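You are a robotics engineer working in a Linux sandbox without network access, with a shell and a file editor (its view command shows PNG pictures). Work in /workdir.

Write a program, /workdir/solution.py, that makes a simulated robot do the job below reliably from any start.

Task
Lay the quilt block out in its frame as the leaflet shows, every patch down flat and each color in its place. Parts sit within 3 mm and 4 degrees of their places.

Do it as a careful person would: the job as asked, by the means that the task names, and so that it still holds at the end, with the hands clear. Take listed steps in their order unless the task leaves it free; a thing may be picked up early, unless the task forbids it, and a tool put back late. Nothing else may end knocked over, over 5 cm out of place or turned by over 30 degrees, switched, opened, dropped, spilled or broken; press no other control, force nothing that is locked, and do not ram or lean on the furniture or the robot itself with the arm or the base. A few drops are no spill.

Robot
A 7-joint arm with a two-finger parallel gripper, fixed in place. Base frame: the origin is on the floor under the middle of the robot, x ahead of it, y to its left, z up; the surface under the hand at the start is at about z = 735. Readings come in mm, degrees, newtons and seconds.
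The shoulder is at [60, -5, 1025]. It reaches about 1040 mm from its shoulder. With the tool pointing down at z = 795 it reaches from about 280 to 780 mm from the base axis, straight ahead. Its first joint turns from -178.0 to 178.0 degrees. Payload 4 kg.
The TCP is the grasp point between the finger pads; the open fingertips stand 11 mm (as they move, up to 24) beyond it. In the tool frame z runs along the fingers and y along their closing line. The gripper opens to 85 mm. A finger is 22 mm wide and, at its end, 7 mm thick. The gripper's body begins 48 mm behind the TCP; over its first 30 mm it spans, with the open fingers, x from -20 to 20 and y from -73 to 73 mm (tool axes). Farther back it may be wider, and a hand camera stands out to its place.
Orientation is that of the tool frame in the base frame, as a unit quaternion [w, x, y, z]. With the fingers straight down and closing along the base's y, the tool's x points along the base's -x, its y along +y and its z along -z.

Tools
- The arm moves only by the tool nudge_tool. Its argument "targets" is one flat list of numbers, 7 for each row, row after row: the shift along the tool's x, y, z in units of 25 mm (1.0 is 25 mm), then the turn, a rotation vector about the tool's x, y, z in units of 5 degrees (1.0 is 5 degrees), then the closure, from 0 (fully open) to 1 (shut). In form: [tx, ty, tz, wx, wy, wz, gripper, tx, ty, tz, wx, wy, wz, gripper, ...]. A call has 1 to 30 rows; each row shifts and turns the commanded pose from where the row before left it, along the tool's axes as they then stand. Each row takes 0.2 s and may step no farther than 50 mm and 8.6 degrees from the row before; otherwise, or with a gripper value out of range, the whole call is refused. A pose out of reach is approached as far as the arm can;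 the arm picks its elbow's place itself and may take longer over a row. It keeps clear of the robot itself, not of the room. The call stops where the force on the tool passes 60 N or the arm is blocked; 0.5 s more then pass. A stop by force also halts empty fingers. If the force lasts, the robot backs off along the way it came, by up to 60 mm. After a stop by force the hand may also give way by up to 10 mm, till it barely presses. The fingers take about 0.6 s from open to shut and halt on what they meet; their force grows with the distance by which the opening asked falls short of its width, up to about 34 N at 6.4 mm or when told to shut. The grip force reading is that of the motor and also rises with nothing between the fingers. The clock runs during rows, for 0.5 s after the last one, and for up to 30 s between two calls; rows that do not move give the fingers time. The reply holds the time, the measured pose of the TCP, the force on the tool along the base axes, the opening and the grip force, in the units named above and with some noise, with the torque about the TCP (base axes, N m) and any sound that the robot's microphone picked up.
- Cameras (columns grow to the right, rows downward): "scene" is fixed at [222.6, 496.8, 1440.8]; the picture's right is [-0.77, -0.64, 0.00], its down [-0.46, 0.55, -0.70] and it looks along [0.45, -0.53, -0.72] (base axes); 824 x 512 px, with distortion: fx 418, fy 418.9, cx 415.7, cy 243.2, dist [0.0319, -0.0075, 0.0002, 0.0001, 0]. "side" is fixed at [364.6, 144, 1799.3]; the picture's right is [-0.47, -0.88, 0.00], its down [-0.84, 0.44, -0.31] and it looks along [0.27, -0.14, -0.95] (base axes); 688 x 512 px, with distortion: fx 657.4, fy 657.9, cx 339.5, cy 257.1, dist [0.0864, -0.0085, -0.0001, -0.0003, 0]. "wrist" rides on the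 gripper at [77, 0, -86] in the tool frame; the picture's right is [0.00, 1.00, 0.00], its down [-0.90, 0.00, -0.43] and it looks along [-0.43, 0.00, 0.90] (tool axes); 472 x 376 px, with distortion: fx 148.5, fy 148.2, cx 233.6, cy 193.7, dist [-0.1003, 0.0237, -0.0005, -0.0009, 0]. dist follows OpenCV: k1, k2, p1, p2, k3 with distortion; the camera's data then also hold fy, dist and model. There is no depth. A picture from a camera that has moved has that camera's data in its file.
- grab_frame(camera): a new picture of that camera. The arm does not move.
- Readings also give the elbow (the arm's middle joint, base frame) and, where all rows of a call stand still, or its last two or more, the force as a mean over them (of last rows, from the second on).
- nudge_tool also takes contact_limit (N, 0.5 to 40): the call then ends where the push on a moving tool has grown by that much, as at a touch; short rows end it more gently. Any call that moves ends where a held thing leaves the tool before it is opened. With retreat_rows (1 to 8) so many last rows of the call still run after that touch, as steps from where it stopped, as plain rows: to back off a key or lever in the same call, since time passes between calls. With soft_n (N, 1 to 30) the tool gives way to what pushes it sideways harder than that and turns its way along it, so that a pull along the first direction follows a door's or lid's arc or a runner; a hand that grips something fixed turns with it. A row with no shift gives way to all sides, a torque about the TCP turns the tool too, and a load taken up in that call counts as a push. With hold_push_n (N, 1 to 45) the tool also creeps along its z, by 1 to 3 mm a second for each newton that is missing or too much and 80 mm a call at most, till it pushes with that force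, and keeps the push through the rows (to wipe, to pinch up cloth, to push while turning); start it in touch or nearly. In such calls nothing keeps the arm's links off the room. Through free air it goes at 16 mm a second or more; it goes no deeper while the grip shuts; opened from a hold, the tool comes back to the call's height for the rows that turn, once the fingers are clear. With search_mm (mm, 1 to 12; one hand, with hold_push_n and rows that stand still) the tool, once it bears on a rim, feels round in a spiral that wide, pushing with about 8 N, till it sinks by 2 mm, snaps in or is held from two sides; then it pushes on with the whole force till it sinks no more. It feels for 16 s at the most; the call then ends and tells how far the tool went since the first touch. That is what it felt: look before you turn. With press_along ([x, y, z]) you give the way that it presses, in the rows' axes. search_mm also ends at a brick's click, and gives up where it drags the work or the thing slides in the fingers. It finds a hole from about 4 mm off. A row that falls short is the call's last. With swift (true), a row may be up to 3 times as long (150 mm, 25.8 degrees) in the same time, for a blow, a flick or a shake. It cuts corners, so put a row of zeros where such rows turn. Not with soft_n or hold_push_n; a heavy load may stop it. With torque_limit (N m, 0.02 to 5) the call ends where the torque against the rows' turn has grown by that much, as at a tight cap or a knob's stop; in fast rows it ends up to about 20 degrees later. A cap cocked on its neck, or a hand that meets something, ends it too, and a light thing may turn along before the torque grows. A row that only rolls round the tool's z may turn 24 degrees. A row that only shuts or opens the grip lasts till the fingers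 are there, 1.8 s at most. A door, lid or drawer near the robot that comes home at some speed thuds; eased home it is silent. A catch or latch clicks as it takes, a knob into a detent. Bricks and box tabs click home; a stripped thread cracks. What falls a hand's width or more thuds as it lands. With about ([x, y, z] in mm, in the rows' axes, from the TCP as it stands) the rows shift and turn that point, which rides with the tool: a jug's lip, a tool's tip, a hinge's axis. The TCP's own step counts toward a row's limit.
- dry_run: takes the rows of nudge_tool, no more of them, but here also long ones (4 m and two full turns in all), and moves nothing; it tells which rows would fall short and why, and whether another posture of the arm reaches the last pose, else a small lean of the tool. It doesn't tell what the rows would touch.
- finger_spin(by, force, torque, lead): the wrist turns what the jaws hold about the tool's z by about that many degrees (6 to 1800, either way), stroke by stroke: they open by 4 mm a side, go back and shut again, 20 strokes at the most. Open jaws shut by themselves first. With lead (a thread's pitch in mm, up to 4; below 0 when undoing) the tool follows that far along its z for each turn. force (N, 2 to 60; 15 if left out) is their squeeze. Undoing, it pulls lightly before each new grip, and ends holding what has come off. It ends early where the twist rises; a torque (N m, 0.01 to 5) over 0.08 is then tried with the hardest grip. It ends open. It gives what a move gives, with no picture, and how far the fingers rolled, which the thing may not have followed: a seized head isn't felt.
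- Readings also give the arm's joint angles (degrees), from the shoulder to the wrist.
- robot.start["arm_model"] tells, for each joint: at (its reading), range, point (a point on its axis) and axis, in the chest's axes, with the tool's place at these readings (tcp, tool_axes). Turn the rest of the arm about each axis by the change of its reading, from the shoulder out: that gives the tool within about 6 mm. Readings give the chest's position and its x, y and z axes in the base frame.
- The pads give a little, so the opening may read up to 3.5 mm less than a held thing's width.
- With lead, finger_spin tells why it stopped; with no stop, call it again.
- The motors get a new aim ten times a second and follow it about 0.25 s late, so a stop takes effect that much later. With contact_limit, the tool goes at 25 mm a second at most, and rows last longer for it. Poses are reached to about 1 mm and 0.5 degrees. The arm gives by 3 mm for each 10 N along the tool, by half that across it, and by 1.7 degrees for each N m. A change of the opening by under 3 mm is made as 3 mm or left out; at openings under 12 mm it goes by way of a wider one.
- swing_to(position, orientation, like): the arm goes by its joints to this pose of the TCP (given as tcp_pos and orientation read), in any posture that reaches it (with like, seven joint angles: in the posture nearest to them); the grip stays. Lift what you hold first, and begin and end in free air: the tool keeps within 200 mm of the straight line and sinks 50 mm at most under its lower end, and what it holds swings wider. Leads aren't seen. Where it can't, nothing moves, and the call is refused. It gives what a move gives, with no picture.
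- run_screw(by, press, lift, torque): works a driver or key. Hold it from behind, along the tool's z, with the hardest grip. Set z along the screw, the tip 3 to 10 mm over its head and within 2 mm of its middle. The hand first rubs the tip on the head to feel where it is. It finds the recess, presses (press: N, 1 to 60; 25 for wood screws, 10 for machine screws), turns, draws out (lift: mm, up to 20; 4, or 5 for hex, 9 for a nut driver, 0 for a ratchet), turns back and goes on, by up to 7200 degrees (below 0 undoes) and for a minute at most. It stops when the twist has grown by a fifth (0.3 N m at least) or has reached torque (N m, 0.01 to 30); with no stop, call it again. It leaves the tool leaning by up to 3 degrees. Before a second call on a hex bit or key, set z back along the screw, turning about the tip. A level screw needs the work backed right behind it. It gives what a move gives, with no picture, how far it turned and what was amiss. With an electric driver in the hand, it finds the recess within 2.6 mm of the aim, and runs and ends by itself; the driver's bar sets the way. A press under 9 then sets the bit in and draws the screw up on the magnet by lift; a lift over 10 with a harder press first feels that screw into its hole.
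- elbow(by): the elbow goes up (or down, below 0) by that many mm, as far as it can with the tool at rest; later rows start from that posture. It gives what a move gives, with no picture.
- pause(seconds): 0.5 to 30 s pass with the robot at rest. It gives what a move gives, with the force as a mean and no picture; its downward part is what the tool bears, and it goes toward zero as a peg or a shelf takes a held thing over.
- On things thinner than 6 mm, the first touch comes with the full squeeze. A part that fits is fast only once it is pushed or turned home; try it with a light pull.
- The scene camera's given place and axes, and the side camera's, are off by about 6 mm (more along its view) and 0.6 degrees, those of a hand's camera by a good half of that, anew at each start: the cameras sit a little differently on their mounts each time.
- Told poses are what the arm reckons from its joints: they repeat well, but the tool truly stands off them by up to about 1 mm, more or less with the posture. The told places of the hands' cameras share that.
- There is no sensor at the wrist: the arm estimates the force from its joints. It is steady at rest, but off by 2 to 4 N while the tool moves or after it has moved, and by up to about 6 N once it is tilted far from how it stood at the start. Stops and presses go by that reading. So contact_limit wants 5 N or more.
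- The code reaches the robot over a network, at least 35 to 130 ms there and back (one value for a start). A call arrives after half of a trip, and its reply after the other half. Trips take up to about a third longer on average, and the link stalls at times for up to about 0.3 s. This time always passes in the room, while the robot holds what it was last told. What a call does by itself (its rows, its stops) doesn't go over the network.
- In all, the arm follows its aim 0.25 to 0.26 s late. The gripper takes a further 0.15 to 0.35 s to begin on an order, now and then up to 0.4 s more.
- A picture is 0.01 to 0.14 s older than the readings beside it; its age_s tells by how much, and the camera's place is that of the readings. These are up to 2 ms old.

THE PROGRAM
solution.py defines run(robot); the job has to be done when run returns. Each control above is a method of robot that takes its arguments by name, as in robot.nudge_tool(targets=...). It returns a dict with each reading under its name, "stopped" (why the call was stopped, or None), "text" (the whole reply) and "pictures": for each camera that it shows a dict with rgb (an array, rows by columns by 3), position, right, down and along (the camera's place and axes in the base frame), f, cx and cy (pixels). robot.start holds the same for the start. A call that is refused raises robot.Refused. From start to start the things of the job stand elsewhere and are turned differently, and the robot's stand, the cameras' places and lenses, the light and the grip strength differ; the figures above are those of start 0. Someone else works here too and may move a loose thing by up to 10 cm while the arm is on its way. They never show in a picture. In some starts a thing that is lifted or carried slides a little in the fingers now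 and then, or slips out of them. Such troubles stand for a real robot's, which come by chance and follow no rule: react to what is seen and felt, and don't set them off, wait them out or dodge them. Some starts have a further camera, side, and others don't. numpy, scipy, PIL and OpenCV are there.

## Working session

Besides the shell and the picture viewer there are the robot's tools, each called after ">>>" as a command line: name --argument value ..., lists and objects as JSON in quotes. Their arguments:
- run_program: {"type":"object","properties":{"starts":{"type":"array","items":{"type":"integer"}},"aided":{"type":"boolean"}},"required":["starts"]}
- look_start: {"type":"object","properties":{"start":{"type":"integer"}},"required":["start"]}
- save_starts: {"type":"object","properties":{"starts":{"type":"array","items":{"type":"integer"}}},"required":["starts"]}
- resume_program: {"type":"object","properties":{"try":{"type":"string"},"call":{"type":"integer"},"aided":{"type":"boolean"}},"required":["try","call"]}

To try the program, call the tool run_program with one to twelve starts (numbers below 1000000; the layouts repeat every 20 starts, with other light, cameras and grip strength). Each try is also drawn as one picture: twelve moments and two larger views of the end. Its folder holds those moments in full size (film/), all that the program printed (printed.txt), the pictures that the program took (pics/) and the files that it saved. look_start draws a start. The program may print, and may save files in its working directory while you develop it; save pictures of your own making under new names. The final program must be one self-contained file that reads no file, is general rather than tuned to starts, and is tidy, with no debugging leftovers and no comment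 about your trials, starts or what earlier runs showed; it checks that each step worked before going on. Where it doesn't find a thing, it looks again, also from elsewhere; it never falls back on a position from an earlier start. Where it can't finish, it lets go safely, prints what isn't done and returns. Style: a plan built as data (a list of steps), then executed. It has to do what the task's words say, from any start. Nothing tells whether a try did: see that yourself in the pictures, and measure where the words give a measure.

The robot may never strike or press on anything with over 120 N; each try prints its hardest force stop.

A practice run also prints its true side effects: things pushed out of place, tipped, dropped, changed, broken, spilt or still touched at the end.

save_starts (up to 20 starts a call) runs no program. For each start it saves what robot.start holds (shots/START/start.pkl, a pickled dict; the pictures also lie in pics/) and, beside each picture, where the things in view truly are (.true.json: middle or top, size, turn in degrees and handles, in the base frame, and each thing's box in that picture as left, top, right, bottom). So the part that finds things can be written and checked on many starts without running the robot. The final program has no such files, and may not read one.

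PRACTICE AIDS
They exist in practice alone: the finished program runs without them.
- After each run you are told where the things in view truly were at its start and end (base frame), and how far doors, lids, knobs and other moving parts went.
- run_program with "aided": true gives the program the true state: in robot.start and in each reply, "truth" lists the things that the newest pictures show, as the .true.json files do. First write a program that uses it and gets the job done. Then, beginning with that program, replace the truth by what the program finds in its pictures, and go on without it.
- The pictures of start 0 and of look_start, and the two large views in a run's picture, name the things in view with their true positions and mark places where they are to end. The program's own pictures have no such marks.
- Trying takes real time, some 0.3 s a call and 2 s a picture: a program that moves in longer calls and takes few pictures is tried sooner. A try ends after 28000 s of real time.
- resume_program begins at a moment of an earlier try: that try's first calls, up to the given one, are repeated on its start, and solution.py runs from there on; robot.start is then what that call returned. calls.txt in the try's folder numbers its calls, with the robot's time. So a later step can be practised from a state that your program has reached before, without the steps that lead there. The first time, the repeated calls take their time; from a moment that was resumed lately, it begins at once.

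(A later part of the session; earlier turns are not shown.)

```bash
cd /workdir; ls; ls dev runs; cat dev/build.sh; cat dev/p1_model.py dev/p2_view.py
```

```text
dev
pics
runs
shots
solution.py
start0
v
dev:
ba1.py
base.py
build.sh
e1.py
e2.py
geo.py
hook.py
lib.py
mount0.npy
p1_model.py
p2_view.py
p3_find.py
p4_arm.py
p5_job.py
plot.py
show.py
t1.py
t2.py
t3.py
t4.py
t5.py

runs:
002_start0
003_start0
#!/bin/bash
cd /workdir/dev
if [ "$1" = final ]; then cat p[0-9]_*.py | grep -v '# DEV' > ../solution.py; else cat p[0-9]_*.py hook.py > ../solution.py; fi
python3 -c "import ast;ast.parse(open('/workdir/solution.py').read())"; wc -l ../solution.py
"""Lay out the quilt block in its frame.

The hand camera is calibrated on the frame's printed seams. Each patch is then taken by its
knob, lowered into free room beside its place, slid home under the camera and checked.
Lengths are in mm, angles in degrees, poses are 4 x 4 matrices in the base frame.
"""
from collections import namedtuple

import cv2
import numpy as np
from scipy.ndimage import gaussian_filter1d, maximum_filter
from scipy.optimize import least_squares, linear_sum_assignment
from scipy.spatial.transform import Rotation
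from scipy.special import ndtr

# ---------------------------------------------------------------- the kit

CELL, BLOCK, APEX, ARC_END = 57.0, 101.0, 80.0, 59.0    # printed seams, from the middle
WALL, OUTER = 102.0, 120.0                              # half widths of the frame
RIM, FLOOR = 6.0, 14.0                                  # rim over floor, floor over mat
THICK, KNOB_RADIUS, KNOB_HEIGHT = 5.0, 6.5, 18.0
PLAY = 0.25                                             # a patch's edge inside its seam


def pose(x=0.0, y=0.0, z=0.0, yaw=0.0):
    c, s = np.cos(np.radians(yaw)), np.sin(np.radians(yaw))
    return np.array([[c, -s, 0, x], [s, c, 0, y], [0, 0, 1, z], [0, 0, 0, 1.0]])


def turned(rotvec):
    out = np.eye(4)
    out[:3, :3] = Rotation.from_rotvec(rotvec, degrees=True).as_matrix()
    return out


def shifted(T, shift, rotvec=(0, 0, 0)):
    """T moved by shift and turned about its own origin, both along the outer axes."""
    out = T.copy()
    out[:3, :3] = turned(rotvec)[:3, :3] @ T[:3, :3]
    out[:3, 3] += shift
    return out


def difference(T, ref):
    """The shift and the turn that take ref to T."""
    turn = Rotation.from_matrix(T[:3, :3] @ ref[:3, :3].T).as_rotvec(degrees=True)
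    return np.r_[T[:3, 3] - ref[:3, 3], turn]


def apply(T, points):
    return points @ T[:3, :3].T + T[:3, 3]


def at_height(points, z):
    return np.concatenate([points, np.full(points.shape[:-1] + (1,), float(z))], -1)


def yaw_of(T):
    return np.degrees(np.arctan2(T[1, 0], T[0, 0]))


def tilt_of(T):
    return np.degrees(np.arccos(min(1.0, abs(T[2, 2]))))


def wrap(angle, period=360.0):
    return (angle + period / 2) % period - period / 2


def unit(v):
    return v / np.maximum(np.linalg.norm(v, axis=-1, keepdims=True), 1e-9)


def line(a, b):
    return np.linspace(a, b, 25)


def seam_arc(grow=0.0, half=CELL):
    """The curved seam on the +x side of the block, running toward +y."""
    rise = APEX - ARC_END
    radius = (CELL ** 2 + rise ** 2) / (2 * rise)
    angle = np.linspace(-1, 1, 25) * np.arcsin(half / (radius + grow))
    return np.c_[APEX - radius + (radius + grow) * np.cos(angle), (radius + grow) * np.sin(angle)]


def sides(*corners):
    return [line(a, b) for a, b in zip(corners, corners[1:] + corners[:1])]


def chop(edges, length, trim):
    """Cuts edges into pieces about that long, of nine points each, leaving out their ends."""
    pieces = []
    for edge in edges:
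        run = np.r_[0, np.cumsum(np.linalg.norm(np.diff(edge, axis=0), axis=1))]
        if run[-1] > 2 * trim + 4:
            count = max(1, round((run[-1] - 2 * trim) / length))
            along = np.linspace(trim, run[-1] - trim, 9 * count)
            points = np.c_[np.interp(along, run, edge[:, 0]), np.interp(along, run, edge[:, 1])]
            pieces.append(points.reshape(count, 9, 2))
    return np.concatenate(pieces)


class Shape:
    """A patch's outline, counter-clockwise round its knob, with z = 0 on its top face."""

    def __init__(self, name, edges, knob, period, outward):
        self.name, self.knob, self.period = name, np.array(knob, float), period
        self.outward = np.array(outward, float)
        edges = [edge - self.knob for edge in edges]
        self.outline = np.concatenate([edge[:-1] for edge in edges])
        self.pieces = at_height(chop(edges, 11.0, 3.0), 0.0)
        self.radius = np.linalg.norm(self.outline, axis=1).max()


def make_shapes(play=PLAY):
    near, far, half = CELL + play, BLOCK - play, CELL - play
    slant = play * np.sqrt(2)
    hollow, bulge = seam_arc(play, half), seam_arc(-play, half)
    tip = CELL - slant
    return {shape.name: shape for shape in (
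        Shape("corner square", sides((near, near), (far, near), (far, far), (near, far)),
              (79.0, 79.0), 90, (1, 1)),
        Shape("arch", sides(hollow[0], (far, -half), (far, half), hollow[-1])[:3] + [hollow[::-1]],
              (90.5, 0.0), 360, (1, 0)),
        Shape("curve", sides(bulge[-1], (near, half), (near, -half), bulge[0])[:3] + [bulge],
              (68.0, 0.0), 360, (1, 0)),
        Shape("triangle", sides((half, play + slant), (half, half), (play + slant, half)),
              (38.0, 38.0), 360, (1, 1)),
        Shape("large square", sides((tip, 0), (0, tip), (-tip, 0), (0, -tip)),
              (0.0, 0.0), 90, (0, 0)))}


SHAPES = make_shapes()


def four_times(edges):
    return [edge @ pose(yaw=90 * k)[:2, :2].T for k in range(4) for edge in edges]


SEAMS = at_height(chop(four_times([
    line((CELL, -98), (CELL, -61)), line((CELL, -54), (CELL, -4)), line((CELL, 4), (CELL, 54)),
    line((CELL, 61), (CELL, 98)), line((CELL - 3, 3), (3, CELL - 3)), seam_arc(0, 50)]), 10.0, 2.0), 0.0)
RIM_EDGE = at_height(chop(four_times([line((OUTER, -OUTER), (OUTER, OUTER))]), 10.0, 5.0), RIM)


# ---------------------------------------------------------------- pictures

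FINGER_HALF_WIDTH, FINGER_THICK, FINGER_REACH = 11.0, 7.0, 24.0
BLUR = 1.0                                              # of an edge in a picture, pixels
Marks = namedtuple("Marks", "points normals targets sigma")


def camera_pose(picture):
    u, _, vt = np.linalg.svd(np.array([picture["right"], picture["down"], picture["along"]]).T)
    T = np.eye(4)
    T[:3, :3], T[:3, 3] = u @ vt, picture["position"]
    return T


class View:
    """A picture of the hand camera, with the tool's pose and the opening at that time."""

    def __init__(self, picture, tool_in_camera, opening, mount, balance):
        self.picture, self.opening = picture, opening
        self.told = camera_pose(picture)
        self.tool = self.told @ tool_in_camera
        self.image = np.asarray(picture["rgb"], np.float32) * np.float32(balance)
        self.correct(mount)

    def correct(self, mount, drift=np.zeros(6)):
        """mount: shift, turn, zoom and centre of the camera; drift: the arm's error here."""
        camera = self.told @ shifted(np.eye(4), mount[:3], mount[3:6])
        self.camera = shifted(camera, drift[:3], drift[3:])
        self.eye = self.camera[:3, 3]
        picture = self.picture
        self.focal = np.array([picture["f"], picture.get("fy", picture["f"])]) * (1 + mount[6])
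        self.centre = np.array([picture["cx"], picture["cy"]]) + mount[7:9]

    def project(self, points):
        local = (points - self.eye) @ self.camera[:3, :3]
        x, y = np.moveaxis(local[..., :2] / np.maximum(local[..., 2:], 1.0), -1, 0)
        k1, k2, p1, p2, k3 = self.picture.get("dist", np.zeros(5))
        r2 = np.minimum(x * x + y * y, 9.0)
        radial = 1 + r2 * (k1 + r2 * (k2 + r2 * k3))
        return np.stack([x * radial + 2 * p1 * x * y + p2 * (r2 + 2 * x * x),
                         y * radial + 2 * p2 * x * y + p1 * (r2 + 2 * y * y)], -1) * self.focal + self.centre

    def sample(self, pixels):
        grid = pixels.reshape(len(pixels), -1, 2).astype(np.float32)
        values = cv2.remap(self.image, grid, None, cv2.INTER_CUBIC, borderMode=cv2.BORDER_REPLICATE)
        return np.maximum(values, 0).reshape(pixels.shape[:-1] + (3,))

    def sees(self, points, margin=2.5):
        """Which points lie in the picture and are not behind the gripper."""
        pixels = self.project(points)
        seen = ((pixels > 5) & (pixels < np.array(self.image.shape[1::-1]) - 6)).all(-1)
        to_tool = np.linalg.inv(self.tool)
        eye = apply(to_tool, self.eye)
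        ray = apply(to_tool, points) - eye
        for x in np.linspace(-1, 1, 5) * (FINGER_HALF_WIDTH + margin):
            share = (x - eye[0]) / np.minimum(ray[..., 0], -1e-6)
            y = np.abs(eye[1] + share * ray[..., 1]) - self.opening / 2
            back = FINGER_REACH - eye[2] - share * ray[..., 2]
            thick = FINGER_THICK + np.interp(back, [8, 12, 36], [0, 5, 11])
            finger = (back > -margin) & (y > -margin) & (y < thick + margin)
            seen &= ~((share < 1.02) & (finger | (back > 36 - margin)))
        return seen

    def hidden_by(self, points, patches, margin):
        """Which points lie behind or right beside these (shape, pose) patches."""
        mask = np.zeros(self.image.shape[:2], np.uint8)
        for shape, T in patches:
            for z in (0.0, -THICK):
                outline = self.project(apply(T, at_height(shape.outline, z)))
                cv2.fillPoly(mask, [outline.round().astype(np.int32)], 1)
        mask = cv2.dilate(mask, np.ones((2 * margin + 1,) * 2, np.uint8))
        pixels = np.clip(self.project(points).round().astype(int), 0, np.array(mask.shape[::-1]) - 1)
        hidden = mask[pixels[..., 1], pixels[..., 0]] > 0
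        for _, T in patches:
            hidden |= self.behind_knob(points, T)
        return hidden

    def behind_knob(self, points, T, margin=2.5):
        to_patch = np.linalg.inv(T)
        eye, local = apply(to_patch, self.eye), apply(to_patch, points)
        hidden = np.zeros(points.shape[:-1], bool)
        for z in np.linspace(0, KNOB_HEIGHT, 5):
            share = (z - eye[2]) / (local[..., 2:] - eye[2])
            hidden |= np.linalg.norm((eye + share * (local - eye))[..., :2], axis=-1) < KNOB_RADIUS + margin
        return hidden

    def profiles(self, pieces, offsets):
        """Colours across each piece of an edge, outward, with its middle and its normal."""
        pixels = self.project(pieces)
        along = unit(pixels[:, -1] - pixels[:, 0])
        normals = np.c_[-along[:, 1], along[:, 0]]
        grid = pixels[:, :, None] + normals[:, None, None] * offsets[:, None]
        return np.sort(self.sample(grid), axis=1)[:, 2:-2].mean(1), pixels[:, 4], normals


def peak(score, offsets):
    """Where each row has its highest score, between samples, and that score (0 at an end)."""
    rows, best = np.arange(len(score)), score.argmax(1)
    i = np.clip(best, 1, len(offsets) - 2)
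    a, b, c = score[rows, i - 1], score[rows, i], score[rows, i + 1]
    between = np.clip((a - c) / np.minimum(2 * (a - 2 * b + c), -1e-9), -1, 1)
    return offsets[i] + between * (offsets[1] - offsets[0]), b, best == i


def frame_marks(view, T, reach, patches=()):
    """Finds the printed seams and the rim's outer edge within reach pixels of pose T.

    Also gives how many pieces should have been in sight."""
    offsets = np.arange(-reach - 3, reach + 3.1, 0.5)
    found, expected = [], 0
    for model in (SEAMS, RIM_EDGE):
        pieces = apply(T, model)
        use = (view.sees(pieces, 4.0) & ~view.hidden_by(pieces, patches, 4)).all(1)
        if model is RIM_EDGE:
            along = unit(pieces[:, -1] - pieces[:, 0])
            use &= ((view.eye - pieces[:, 4]) * np.cross(along, [0, 0, 1])).sum(1) < 2.0
        if not use.any():
            continue
        colours, middles, normals = view.profiles(pieces[use], offsets)
        if model is SEAMS:
            score = gaussian_filter1d(np.log(colours.mean(2) + 5), 2, axis=1, order=2) / 0.003
        else:
            warmth = colours[..., 0] - colours[..., 2]
            score = -gaussian_filter1d(warmth, 2, axis=1, order=1) / (0.025 * colours[..., 0].max(1)[:, None] + 0.5)
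        where, height, inside = peak(score[:, 6:-6], offsets[6:-6])
        good = inside & (height > 1)
        found.append((model[use, 4][good], normals[good], (middles + normals * where[:, None])[good],
                      np.full(good.sum(), 0.25)))
        expected += use.sum()
    return join_marks(found), expected


def join_marks(found):
    empty = (np.zeros((0, 3)), np.zeros((0, 2)), np.zeros((0, 2)), np.zeros(0))
    return Marks(*[np.concatenate(part) for part in zip(empty, *found)])


def patch_marks(view, shape, T, reach, others=()):
    """Finds a patch's outline within reach pixels of pose T.

    Each profile is matched with: top colour, the same colour in shade on the side face, and
    any colour beyond. Also gives how many pieces should have been in sight."""
    pieces = apply(T, shape.pieces)
    use = (view.sees(pieces) & ~view.behind_knob(pieces, T)).mean(1) > 0.85
    for _, other in others:
        use &= view.behind_knob(pieces, other, 1.0).mean(1) < 0.25
    if not use.any():
        return join_marks([]), 0
    offsets = np.arange(-reach - 4, reach + 8.1, 0.5)
    colours, middles, normals = view.profiles(pieces[use], offsets)
    foot = view.project(pieces[use, 4] - THICK * T[:3, 2])
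    side = np.clip(((foot - middles) * normals).sum(1), 0, 5)[:, None, None, None]
    shifts = np.arange(-reach, reach + 0.1, 0.25)
    shades = np.linspace(0.2, 1.0, 5)
    s = (offsets - shifts[:, None])[None, :, None]
    window = ndtr(s + 3.0) * ndtr(side + 3.0 - s)
    beyond = ndtr((s - side) / BLUR)
    top = 1 - ndtr(s / BLUR)
    own = top + shades[:, None] * (1 - top - beyond)
    window, beyond = np.broadcast_to(window, own.shape), np.broadcast_to(beyond, own.shape)
    aa, ab, bb = [(window * u * v).sum(-1)[..., None] for u, v in ((own, own), (own, beyond), (beyond, beyond))]
    ay, by, yy, y = [np.einsum("nsko,noc->nskc", u, v) for u, v in (
        (window * own, colours), (window * beyond, colours), (window, colours ** 2), (window, colours))]
    inner, outer = (bb * ay - ab * by) / (aa * bb - ab * ab), (aa * by - ab * ay) / (aa * bb - ab * ab)
    misfit = (yy - inner * ay - outer * by).sum(-1)
    spread = (yy - y * y / window.sum(-1)[..., None]).sum(-1)
    colour = patch_colour(view, shape, T)
    off_hue = np.linalg.norm(unit(inner + 4) - unit(colour + 4), axis=-1)
    cost = np.log((misfit + 60) / (spread + 60)) + ((shades - 0.55) / 0.8) ** 2 + (off_hue / 0.12) ** 2
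    where, height, inside = peak(-cost.min(2), shifts)
    good = inside & (height > 0.7)
    sigma = 0.25 + 0.05 * side.ravel() + 0.6 * np.exp(-np.maximum(height, 0))
    return Marks(shape.pieces[use, 4][good], normals[good], (middles + normals * where[:, None])[good],
                 sigma[good]), use.sum()


def patch_colour(view, shape, T):
    """The middle colour of the patch's top, a little inside its outline."""
    along = unit(shape.pieces[:, -1] - shape.pieces[:, 0])
    points = apply(T, shape.pieces - 4.0 * np.cross(along, [0, 0, 1])[:, None])
    use = view.sees(points) & ~view.behind_knob(points, T)
    return np.median(view.sample(view.project(points))[use], axis=0) if use.any() else np.ones(3)


def misses(view, T, marks):
    return ((view.project(apply(T, marks.points)) - marks.targets) * marks.normals).sum(1)


Fit = namedtuple("Fit", "pose share count")


def fit_pose(views, measure, prior, sigma, reaches, start=None, heading=0.0):
    """Fits a pose to the marks that measure(view, pose, reach) finds in the views.

    sigma says how far it may leave the prior: three shifts and three turns, along axes turned
    by heading. The share of the expected marks that agree tells how good the fit is."""
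    axes = np.kron(np.eye(2), pose(yaw=heading)[:3, :3].T) / np.array(sigma, float)[:, None]
    T = prior if start is None else start

    def residuals(trial):
        return np.concatenate([misses(view, trial, marks) for view, (marks, _) in zip(views, found)])

    for reach in reaches:
        found = [measure(view, T, reach) for view in views]
        noise = np.concatenate([marks.sigma for marks, _ in found])
        if len(noise) < 4:
            return Fit(T, 0.0, 0)
        for widen in (2.0 * reach, reach, reach / 2, 1.0, 1.0):
            r = residuals(T)
            J = np.stack([(residuals(shifted(T, d[:3], d[3:])) - r) / 0.01 for d in 0.01 * np.eye(6)], 1)
            weight = 1 / (noise ** 2 + (r / (1.5 * max(widen, 1.0))) ** 2)
            step = -np.linalg.solve(J.T @ (J * weight[:, None]) + axes.T @ axes,
                                    J.T @ (weight * r) + axes.T @ axes @ difference(T, prior))
            T = shifted(T, step[:3], step[3:])
    count = int((np.abs(residuals(T)) < 0.8).sum())
    return Fit(T, count / sum(expected for _, expected in found), count)


def fit_frame(view, prior, sigma, reaches, patches):
    return fit_pose([view], lambda v, T, reach: frame_marks(v, T, reach, patches), prior, sigma, reaches)


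def fit_patch(views, shape, prior, sigma, reaches, others=(), **options):
    return fit_pose(views, lambda v, T, reach: patch_marks(v, shape, T, reach, others),
                    prior, sigma, reaches, **options)


def calibrate(views, frame, patches=()):
    """Adjusts the camera's mount and the frame's pose to several views of the frame."""
    sigma = np.r_[20, 20, 20, 0.3, 0.3, 5, 3, 3, 3, 0.4, 0.4, 0.4, 0.01, 1, 1,
                  np.tile([0.4, 0.4, 0.4, 0.08, 0.08, 0.08], len(views))]

    def settle(x):
        for view, drift in zip(views, x[15:].reshape(-1, 6)):
            view.correct(x[6:15], drift)
        return shifted(frame, x[:3], x[3:6])

    def residuals(x, found, scale):
        T = settle(x)
        r = np.concatenate([misses(view, T, marks) for view, (marks, _) in zip(views, found)]) / scale
        return np.r_[np.sign(r) * np.sqrt(4 * np.log1p(r * r / 4)), x / sigma]

    x = np.zeros(len(sigma))
    for reach in (9, 6, 3, 2):
        T = settle(x)
        found = [frame_marks(view, T, reach, patches) for view in views]
        x = least_squares(residuals, x, x_scale=sigma, args=(found, 0.1 * reach), max_nfev=12).x
    T = settle(x)
    agree = sum((np.abs(misses(view, T, marks)) < 0.6).sum() for view, (marks, _) in zip(views, found))
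    return x[6:15], T, agree / max(1, sum(expected for _, expected in found))
```

```bash
cd /workdir; cat dev/p3_find.py dev/p4_arm.py
```

```text
# ---------------------------------------------------------------- finding things

TABLE = 735.0                                           # rough height of the work top
WORK_AREA = (330.0, 880.0, -560.0, 560.0)               # x and y range of the search
HUES = {"navy": (98, 40, 0.15), "teal": (185, 45, 0.18), "pink": (24, 38, 0.25),    # hue, its spread,
        "yellow": (-77, 22, 0.5), "wood": (-54, 28, 0.16)}                          # least strength
Kind = namedtuple("Kind", "shape colour")


class TopView:
    """A view redrawn as the level plane z seen from above; rows run along x, columns along y."""

    def __init__(self, view, z, area, step):
        x, y = np.meshgrid(np.arange(area[0], area[1], step), np.arange(area[2], area[3], step), indexing="ij")
        self.step, self.points = step, at_height(np.stack([x, y], -1), z)
        slant = np.linalg.norm(self.points[..., :2] - view.eye[:2], axis=-1) / (view.eye[2] - z)
        self.seen = (view.sees(self.points, 3.0) & (slant < 1.6)).astype(np.float32)
        self.rgb = cv2.GaussianBlur(view.sample(view.project(self.points)), (0, 0), 0.7)

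    def stencil(self, outline, yaw, radius):
        half = int(radius / self.step) + 1
        mask = np.zeros((2 * half + 1,) * 2, np.uint8)
        points = (outline @ pose(yaw=yaw)[:2, :2].T / self.step + half)[:, ::-1]
        cv2.fillPoly(mask, [(points * 16).round().astype(np.int32)], 1, shift=4)
        return mask

    def mean(self, values, stencil, weights):
        """The weighted mean of the values under the stencil at every place, and its weight."""
        kernel = stencil.astype(np.float32) / stencil.sum()
        total, share = [cv2.filter2D(v, -1, kernel, borderType=cv2.BORDER_CONSTANT)
                        for v in (values * weights, weights)]
        return total / np.maximum(share, 0.05), share


def likeness(rgb, colour):
    """How much each pixel is of that colour; about 1 more on it than on the grey mat."""
    r, g, b = np.moveaxis(np.log(rgb + 8), -1, 0)
    strength = np.hypot(r - g, b - g)
    if colour == "cream":
        plain = np.clip((0.32 - strength) / 0.1, 0, 1)
        return plain * (0.6 * np.clip((r - b - 0.02) / 0.14, 0, 1) + 0.5 * np.clip(g - np.median(g), -0.3, 1.2))
    hue, width, least = HUES[colour]
    off = np.abs(wrap(np.degrees(np.arctan2(b - g, r - g)) - hue))
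    return np.clip((width - off) / (0.3 * width), 0, 1) * np.clip((strength - least) / 0.12, 0, 1)


def grey_balance(view, points):
    """Gains that make the picture grey at most of these points."""
    colours = view.sample(view.project(points))[view.sees(points)] + 1
    gains = np.median(colours.mean(1, keepdims=True) / colours, axis=0)
    return gains / gains.mean()


def find_frame(view, floors):
    """The best match for the wooden rim, tried at these floor heights, and its score."""
    square = np.array([(1, 1), (-1, 1), (-1, -1), (1, -1)])
    best, score = None, 0.0
    for z in floors:
        top = TopView(view, z + RIM, WORK_AREA, 4.0)
        wood = likeness(top.rgb, "wood")
        for yaw in range(-45, 45, 3):
            a, b, c, d = [top.stencil(square * half, yaw, 1.42 * (OUTER + 10))
                          for half in (WALL - 12, WALL, OUTER, OUTER + 10)]
            (rim, share), (beside, _) = [top.mean(wood, s, top.seen) for s in (c - b, d - c + b - a)]
            match = (rim - beside) * np.clip(share / 0.7, 0, 1)
            if match.max() > score:
                score = match.max()
                best = pose(*top.points.reshape(-1, 3)[match.argmax(), :2], z, yaw)
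    return best, score


def find_patches(view, kind, z, area, step=2.5):
    """(score, pose) of all that looks like such a patch with its top at about height z."""
    shape = SHAPES[kind.shape]
    top = TopView(view, z, area, step)
    like = likeness(top.rgb, kind.colour)
    if (like * top.seen).sum() * step ** 2 < 300:
        return []
    weights = top.seen * (1 - 0.9 * likeness(top.rgb, "wood") * (kind.colour != "yellow"))
    yaws = np.arange(0, shape.period, 6)
    grow = cv2.getStructuringElement(cv2.MORPH_ELLIPSE, (2 * round(7 / step) + 1,) * 2)
    scores = []
    for yaw in yaws:
        inside = top.stencil(shape.outline, yaw, shape.radius + 10)
        ring = cv2.dilate(inside, grow) - inside
        (own, share), (beside, _) = top.mean(like, inside, weights), top.mean(like, ring, weights)
        scores.append((own - beside) * np.clip(share / 0.7, 0, 1))
    best, turn = np.max(scores, axis=0), np.argmax(scores, axis=0)
    peaks = np.argwhere((best > 0.22) & (best == maximum_filter(best, round(40 / step))))
    found = [(best[i, j], pose(*top.points[i, j], yaws[turn[i, j]])) for i, j in peaks]
    return sorted(found, key=lambda item: -item[0])


def knob_likeness(view, T):
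    """How much the spot where the knob's top should be looks like wood."""
    disc = np.array([(x, y) for x in (-3, 0, 3) for y in (-3, 0, 3)], float)
    colours = view.sample(view.project(apply(T, at_height(disc, KNOB_HEIGHT)))[None])
    return float(likeness(np.median(colours[0], axis=0), "wood"))


# ---------------------------------------------------------------- the arm

DOWN = np.diag([-1.0, 1.0, -1.0, 1.0])
FULL_OPENING, READY_OPENING = 85.0, 25.0
TOUCH = 6.0                                             # newtons


class Setback(Exception):
    """A step did not work out, and may be tried again."""


def tool_pose(x, y, z, yaw, lean=0.0):
    """Fingers down; at yaw 180 the camera is on the far side, and a lean below 0 raises it."""
    return pose(x, y, z, yaw) @ turned([0, -lean, 0]) @ DOWN


def heading_of(T):
    return np.degrees(np.arctan2(-T[..., 0, 1], T[..., 1, 1]))


def raised(T, by):
    return shifted(T, [0, 0, by])


class Arm:
    """Moves the tool between poses, and keeps track of the pose that it was last told."""

    def __init__(self, robot):
        self.robot = robot
        self.read(robot.start)
        self.aim, self.closure = self.pose, 1 - min(self.width, FULL_OPENING) / FULL_OPENING
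        model = robot.start["arm_model"]
        joints = np.array(model["point"], float)
        self.shoulder = np.array(robot.start["chest position"]) + [joints[1][0], 0, joints[1][2]]
        self.stretch = np.linalg.norm(joints[3] - joints[1]) + np.linalg.norm(joints[5] - joints[3]) - 16
        self.hand = np.linalg.norm(model["tcp"] - joints[5])

    def read(self, reply):
        w, x, y, z = reply["orientation"]
        self.pose = pose(*reply["tcp_pos"])
        self.pose[:3, :3] = Rotation.from_quat([x, y, z, w]).as_matrix()
        self.width, self.roll = reply["width"], reply["joint angles"][-1]

    def bearing(self, points):
        return np.degrees(np.arctan2(points[..., 1] - self.shoulder[1], points[..., 0] - self.shoulder[0]))

    def twist(self, T):
        """About how far the last joint stands from the middle of its range at these poses."""
        return wrap(heading_of(T) - self.bearing(T[..., :3, 3]) - 180)

    def overreach(self, T):
        wrist = T[..., :3, 3] - self.hand * T[..., :3, 2]
        return np.linalg.norm(wrist - self.shoulder, axis=-1) - self.stretch

    def path(self, target, step):
        """Poses from the aim to the target, turning the way that the last joint allows."""
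        start = self.aim
        yaw = self.bearing(start[:3, 3]) + 180 + self.roll + wrap(self.twist(start) - self.roll)
        end_yaw = self.bearing(target[:3, 3]) + 180 + self.twist(target)
        upright = pose(yaw=-yaw) @ start
        lean = difference(pose(yaw=-end_yaw) @ target, upright)[3:]
        shift = target[:3, 3] - start[:3, 3]
        rows = max(np.linalg.norm(shift) / step, (abs(end_yaw - yaw) + np.linalg.norm(lean)) / 8.0, 0.01)
        speeds = np.ones(int(np.ceil(rows))) if rows < 2 else np.r_[0.5, np.ones(int(np.ceil(rows)) - 1), 0.5]
        for share in np.cumsum(speeds) / speeds.sum():
            T = pose(yaw=yaw + share * (end_yaw - yaw)) @ turned(share * lean) @ upright
            T[:3, 3] = start[:3, 3] + share * shift
            yield T

    def send(self, poses, **options):
        """Runs through the poses and tells why it was stopped, if it was."""
        for first in range(0, len(poses), 30):
            rows = []
            for T in poses[first:first + 30]:
                change = difference(np.linalg.inv(self.aim) @ T, np.eye(4))
                rows += [*(change[:3] / 25), *(change[3:] / 5), self.closure]
                self.aim = T
            reply = self.robot.nudge_tool(targets=[float(v) for v in rows], **options)
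            self.read(reply)
            if reply["stopped"]:
                return reply["stopped"]
        return None

    def move(self, *targets, step=40.0):
        """Moves through free air, pausing at each target, and comes to rest at the last."""
        start, poses = self.aim, []
        for target in targets:
            poses += [*self.path(target, step), target]
            self.aim = target
        self.aim = start
        stopped = self.send(poses + [target])
        error = difference(self.pose, target)
        if stopped or np.abs(error).max() > 4:
            self.aim = self.pose
            raise Setback(stopped or "the arm fell short of a pose")
        self.aim = shifted(target, 0.25 * error[:3], 0.25 * error[3:])

    def feel(self, target, step):
        """Moves straight to the target until it touches something; tells whether it did."""
        start = self.aim
        stopped = self.send(list(self.path(target, step)), contact_limit=TOUCH)
        if stopped:
            way = unit(target[:3, 3] - start[:3, 3])
            self.aim = shifted(target, way * (way @ (self.pose[:3, 3] - target[:3, 3])))
            if "force" not in stopped:
                raise Setback(stopped)
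        return bool(stopped)

    def fingers(self, opening):
        self.closure = 1 - opening / FULL_OPENING
        self.send([self.aim])

    def holds_knob(self):
        return self.closure == 1 and abs(self.width - 2 * KNOB_RADIUS + 1) < 4


# ---------------------------------------------------------------- planning a patch's move

TIP_GAP, HALF_GRIP = 3.5, 7.0                           # fingertips over the patch; half their hold
CRUISE = 50.0                                           # from a grip on the mat up to free air
Grasp = namedtuple("Grasp", "cost grip spin")

GRASP_YAWS, GRASP_LEANS = np.array([(yaw, lean) for yaw in range(0, 360, 5) for lean in range(-28, 29, 4)]).T
GRASPS = np.array([tool_pose(0, 0, TIP_GAP + HALF_GRIP + FINGER_HALF_WIDTH * abs(np.sin(np.radians(lean))), yaw, lean)
                   @ pose(z=HALF_GRIP - FINGER_REACH) for yaw, lean in zip(GRASP_YAWS, GRASP_LEANS)])


def finger_room(tools, obstacles):
    """How near the open fingers come to the obstacles, rows of x, y, z and radius."""
    near = obstacles[np.linalg.norm(obstacles[:, :2] - tools[0, :2, 3], axis=1) < 70]
    local = (near[None, :, :3] - tools[:, None, :3, 3]) @ tools[:, :3, :3]
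    aside = np.maximum(np.abs(local[..., :2]) - [FINGER_HALF_WIDTH, READY_OPENING / 2 + FINGER_THICK + 3], 0)
    room = np.linalg.norm(aside, axis=-1) - near[:, 3]
    return np.where(local[..., 2] < FINGER_REACH + 1, room, 99.0).min(1, initial=99.0)


def awkwardness(arm, patch, obstacles):
    """For every grasp of the patch at this pose, how ill it suits the arm and the fingers."""
    tools = patch @ GRASPS
    beyond = np.maximum(arm.overreach(tools), arm.overreach(pose(z=CRUISE) @ tools))
    twist, room = np.abs(arm.twist(tools)), finger_room(tools, obstacles)
    return (np.where(beyond > 0, 100 + beyond, 0) + (np.maximum(twist - 110, 0) / 28) ** 2 + 30 * (twist > 170)
            + 0.4 * np.maximum(4 - room, 0) ** 2 + 40 * (room < 1))


def plan_grasp(arm, shape, start, goal, obstacles):
    """The best way to hold the patch at both poses, and which of its like turns to end in."""
    cost = awkwardness(arm, start, obstacles) + np.abs(GRASP_LEANS) * np.where(GRASP_LEANS > 0, 0.3, 0.15)
    if shape.name in ("arch", "curve"):
        cost += np.minimum((wrap(GRASP_YAWS, 180) / 10) ** 2, 8)
    options = []
    for spin in range(0, 360, shape.period):
        total = cost + awkwardness(arm, goal @ pose(yaw=spin), obstacles)
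        total += np.abs(arm.twist(start @ GRASPS) - arm.twist(goal @ pose(yaw=spin) @ GRASPS)) / 200
        options.append(Grasp(total.min(), np.linalg.inv(GRASPS[total.argmin()]), spin))
    return min(options, key=lambda option: option.cost)


class Room:
    """The free room in the frame between the patches laid so far, in the frame's own axes."""
    STEP, HALF = 0.2, 130.0

    def __init__(self, patches):
        free = np.zeros((round(2 * self.HALF / self.STEP),) * 2, np.uint8)
        walls = WALL * np.array([(1, 1), (-1, 1), (-1, -1), (1, -1)])
        for outline, value in [(walls, 1)] + [(apply(T, at_height(s.outline, 0))[:, :2], 0) for s, T in patches]:
            cv2.fillPoly(free, [((outline[:, ::-1] + self.HALF) / self.STEP * 16).astype(np.int32)], value, shift=4)
        inside, outside = [cv2.distanceTransform(m, cv2.DIST_L2, 5) for m in (free, 1 - free)]
        self.distance = (inside - outside) * self.STEP

    def clearance(self, shape, T, shifts=np.zeros(2)):
        points = apply(T, at_height(shape.outline, 0))[:, :2] + shifts[..., None, :]
        cells = np.clip(((points + self.HALF) / self.STEP).round().astype(int), 0, len(self.distance) - 1)
        return self.distance[cells[..., 0], cells[..., 1]].min(-1)

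    def entry(self, shape, goal):
        """Where near its goal the patch can be lowered with the most room all round."""
        grid = np.arange(-5, 5.1, 0.25)
        shifts = np.stack(np.meshgrid(grid, grid), -1).reshape(-1, 2)
        room = np.minimum(self.clearance(shape, goal, shifts), 3.5)
        outward = np.append(unit(shape.outward), 0) @ goal[:3, :3].T
        ahead = np.minimum(self.clearance(shape, goal, shifts + 2.0 * outward[:2]), 1.5)
        return shifted(goal, [*shifts[np.argmax(room + 0.5 * ahead - 0.08 * np.linalg.norm(shifts, axis=1))], 0])
```

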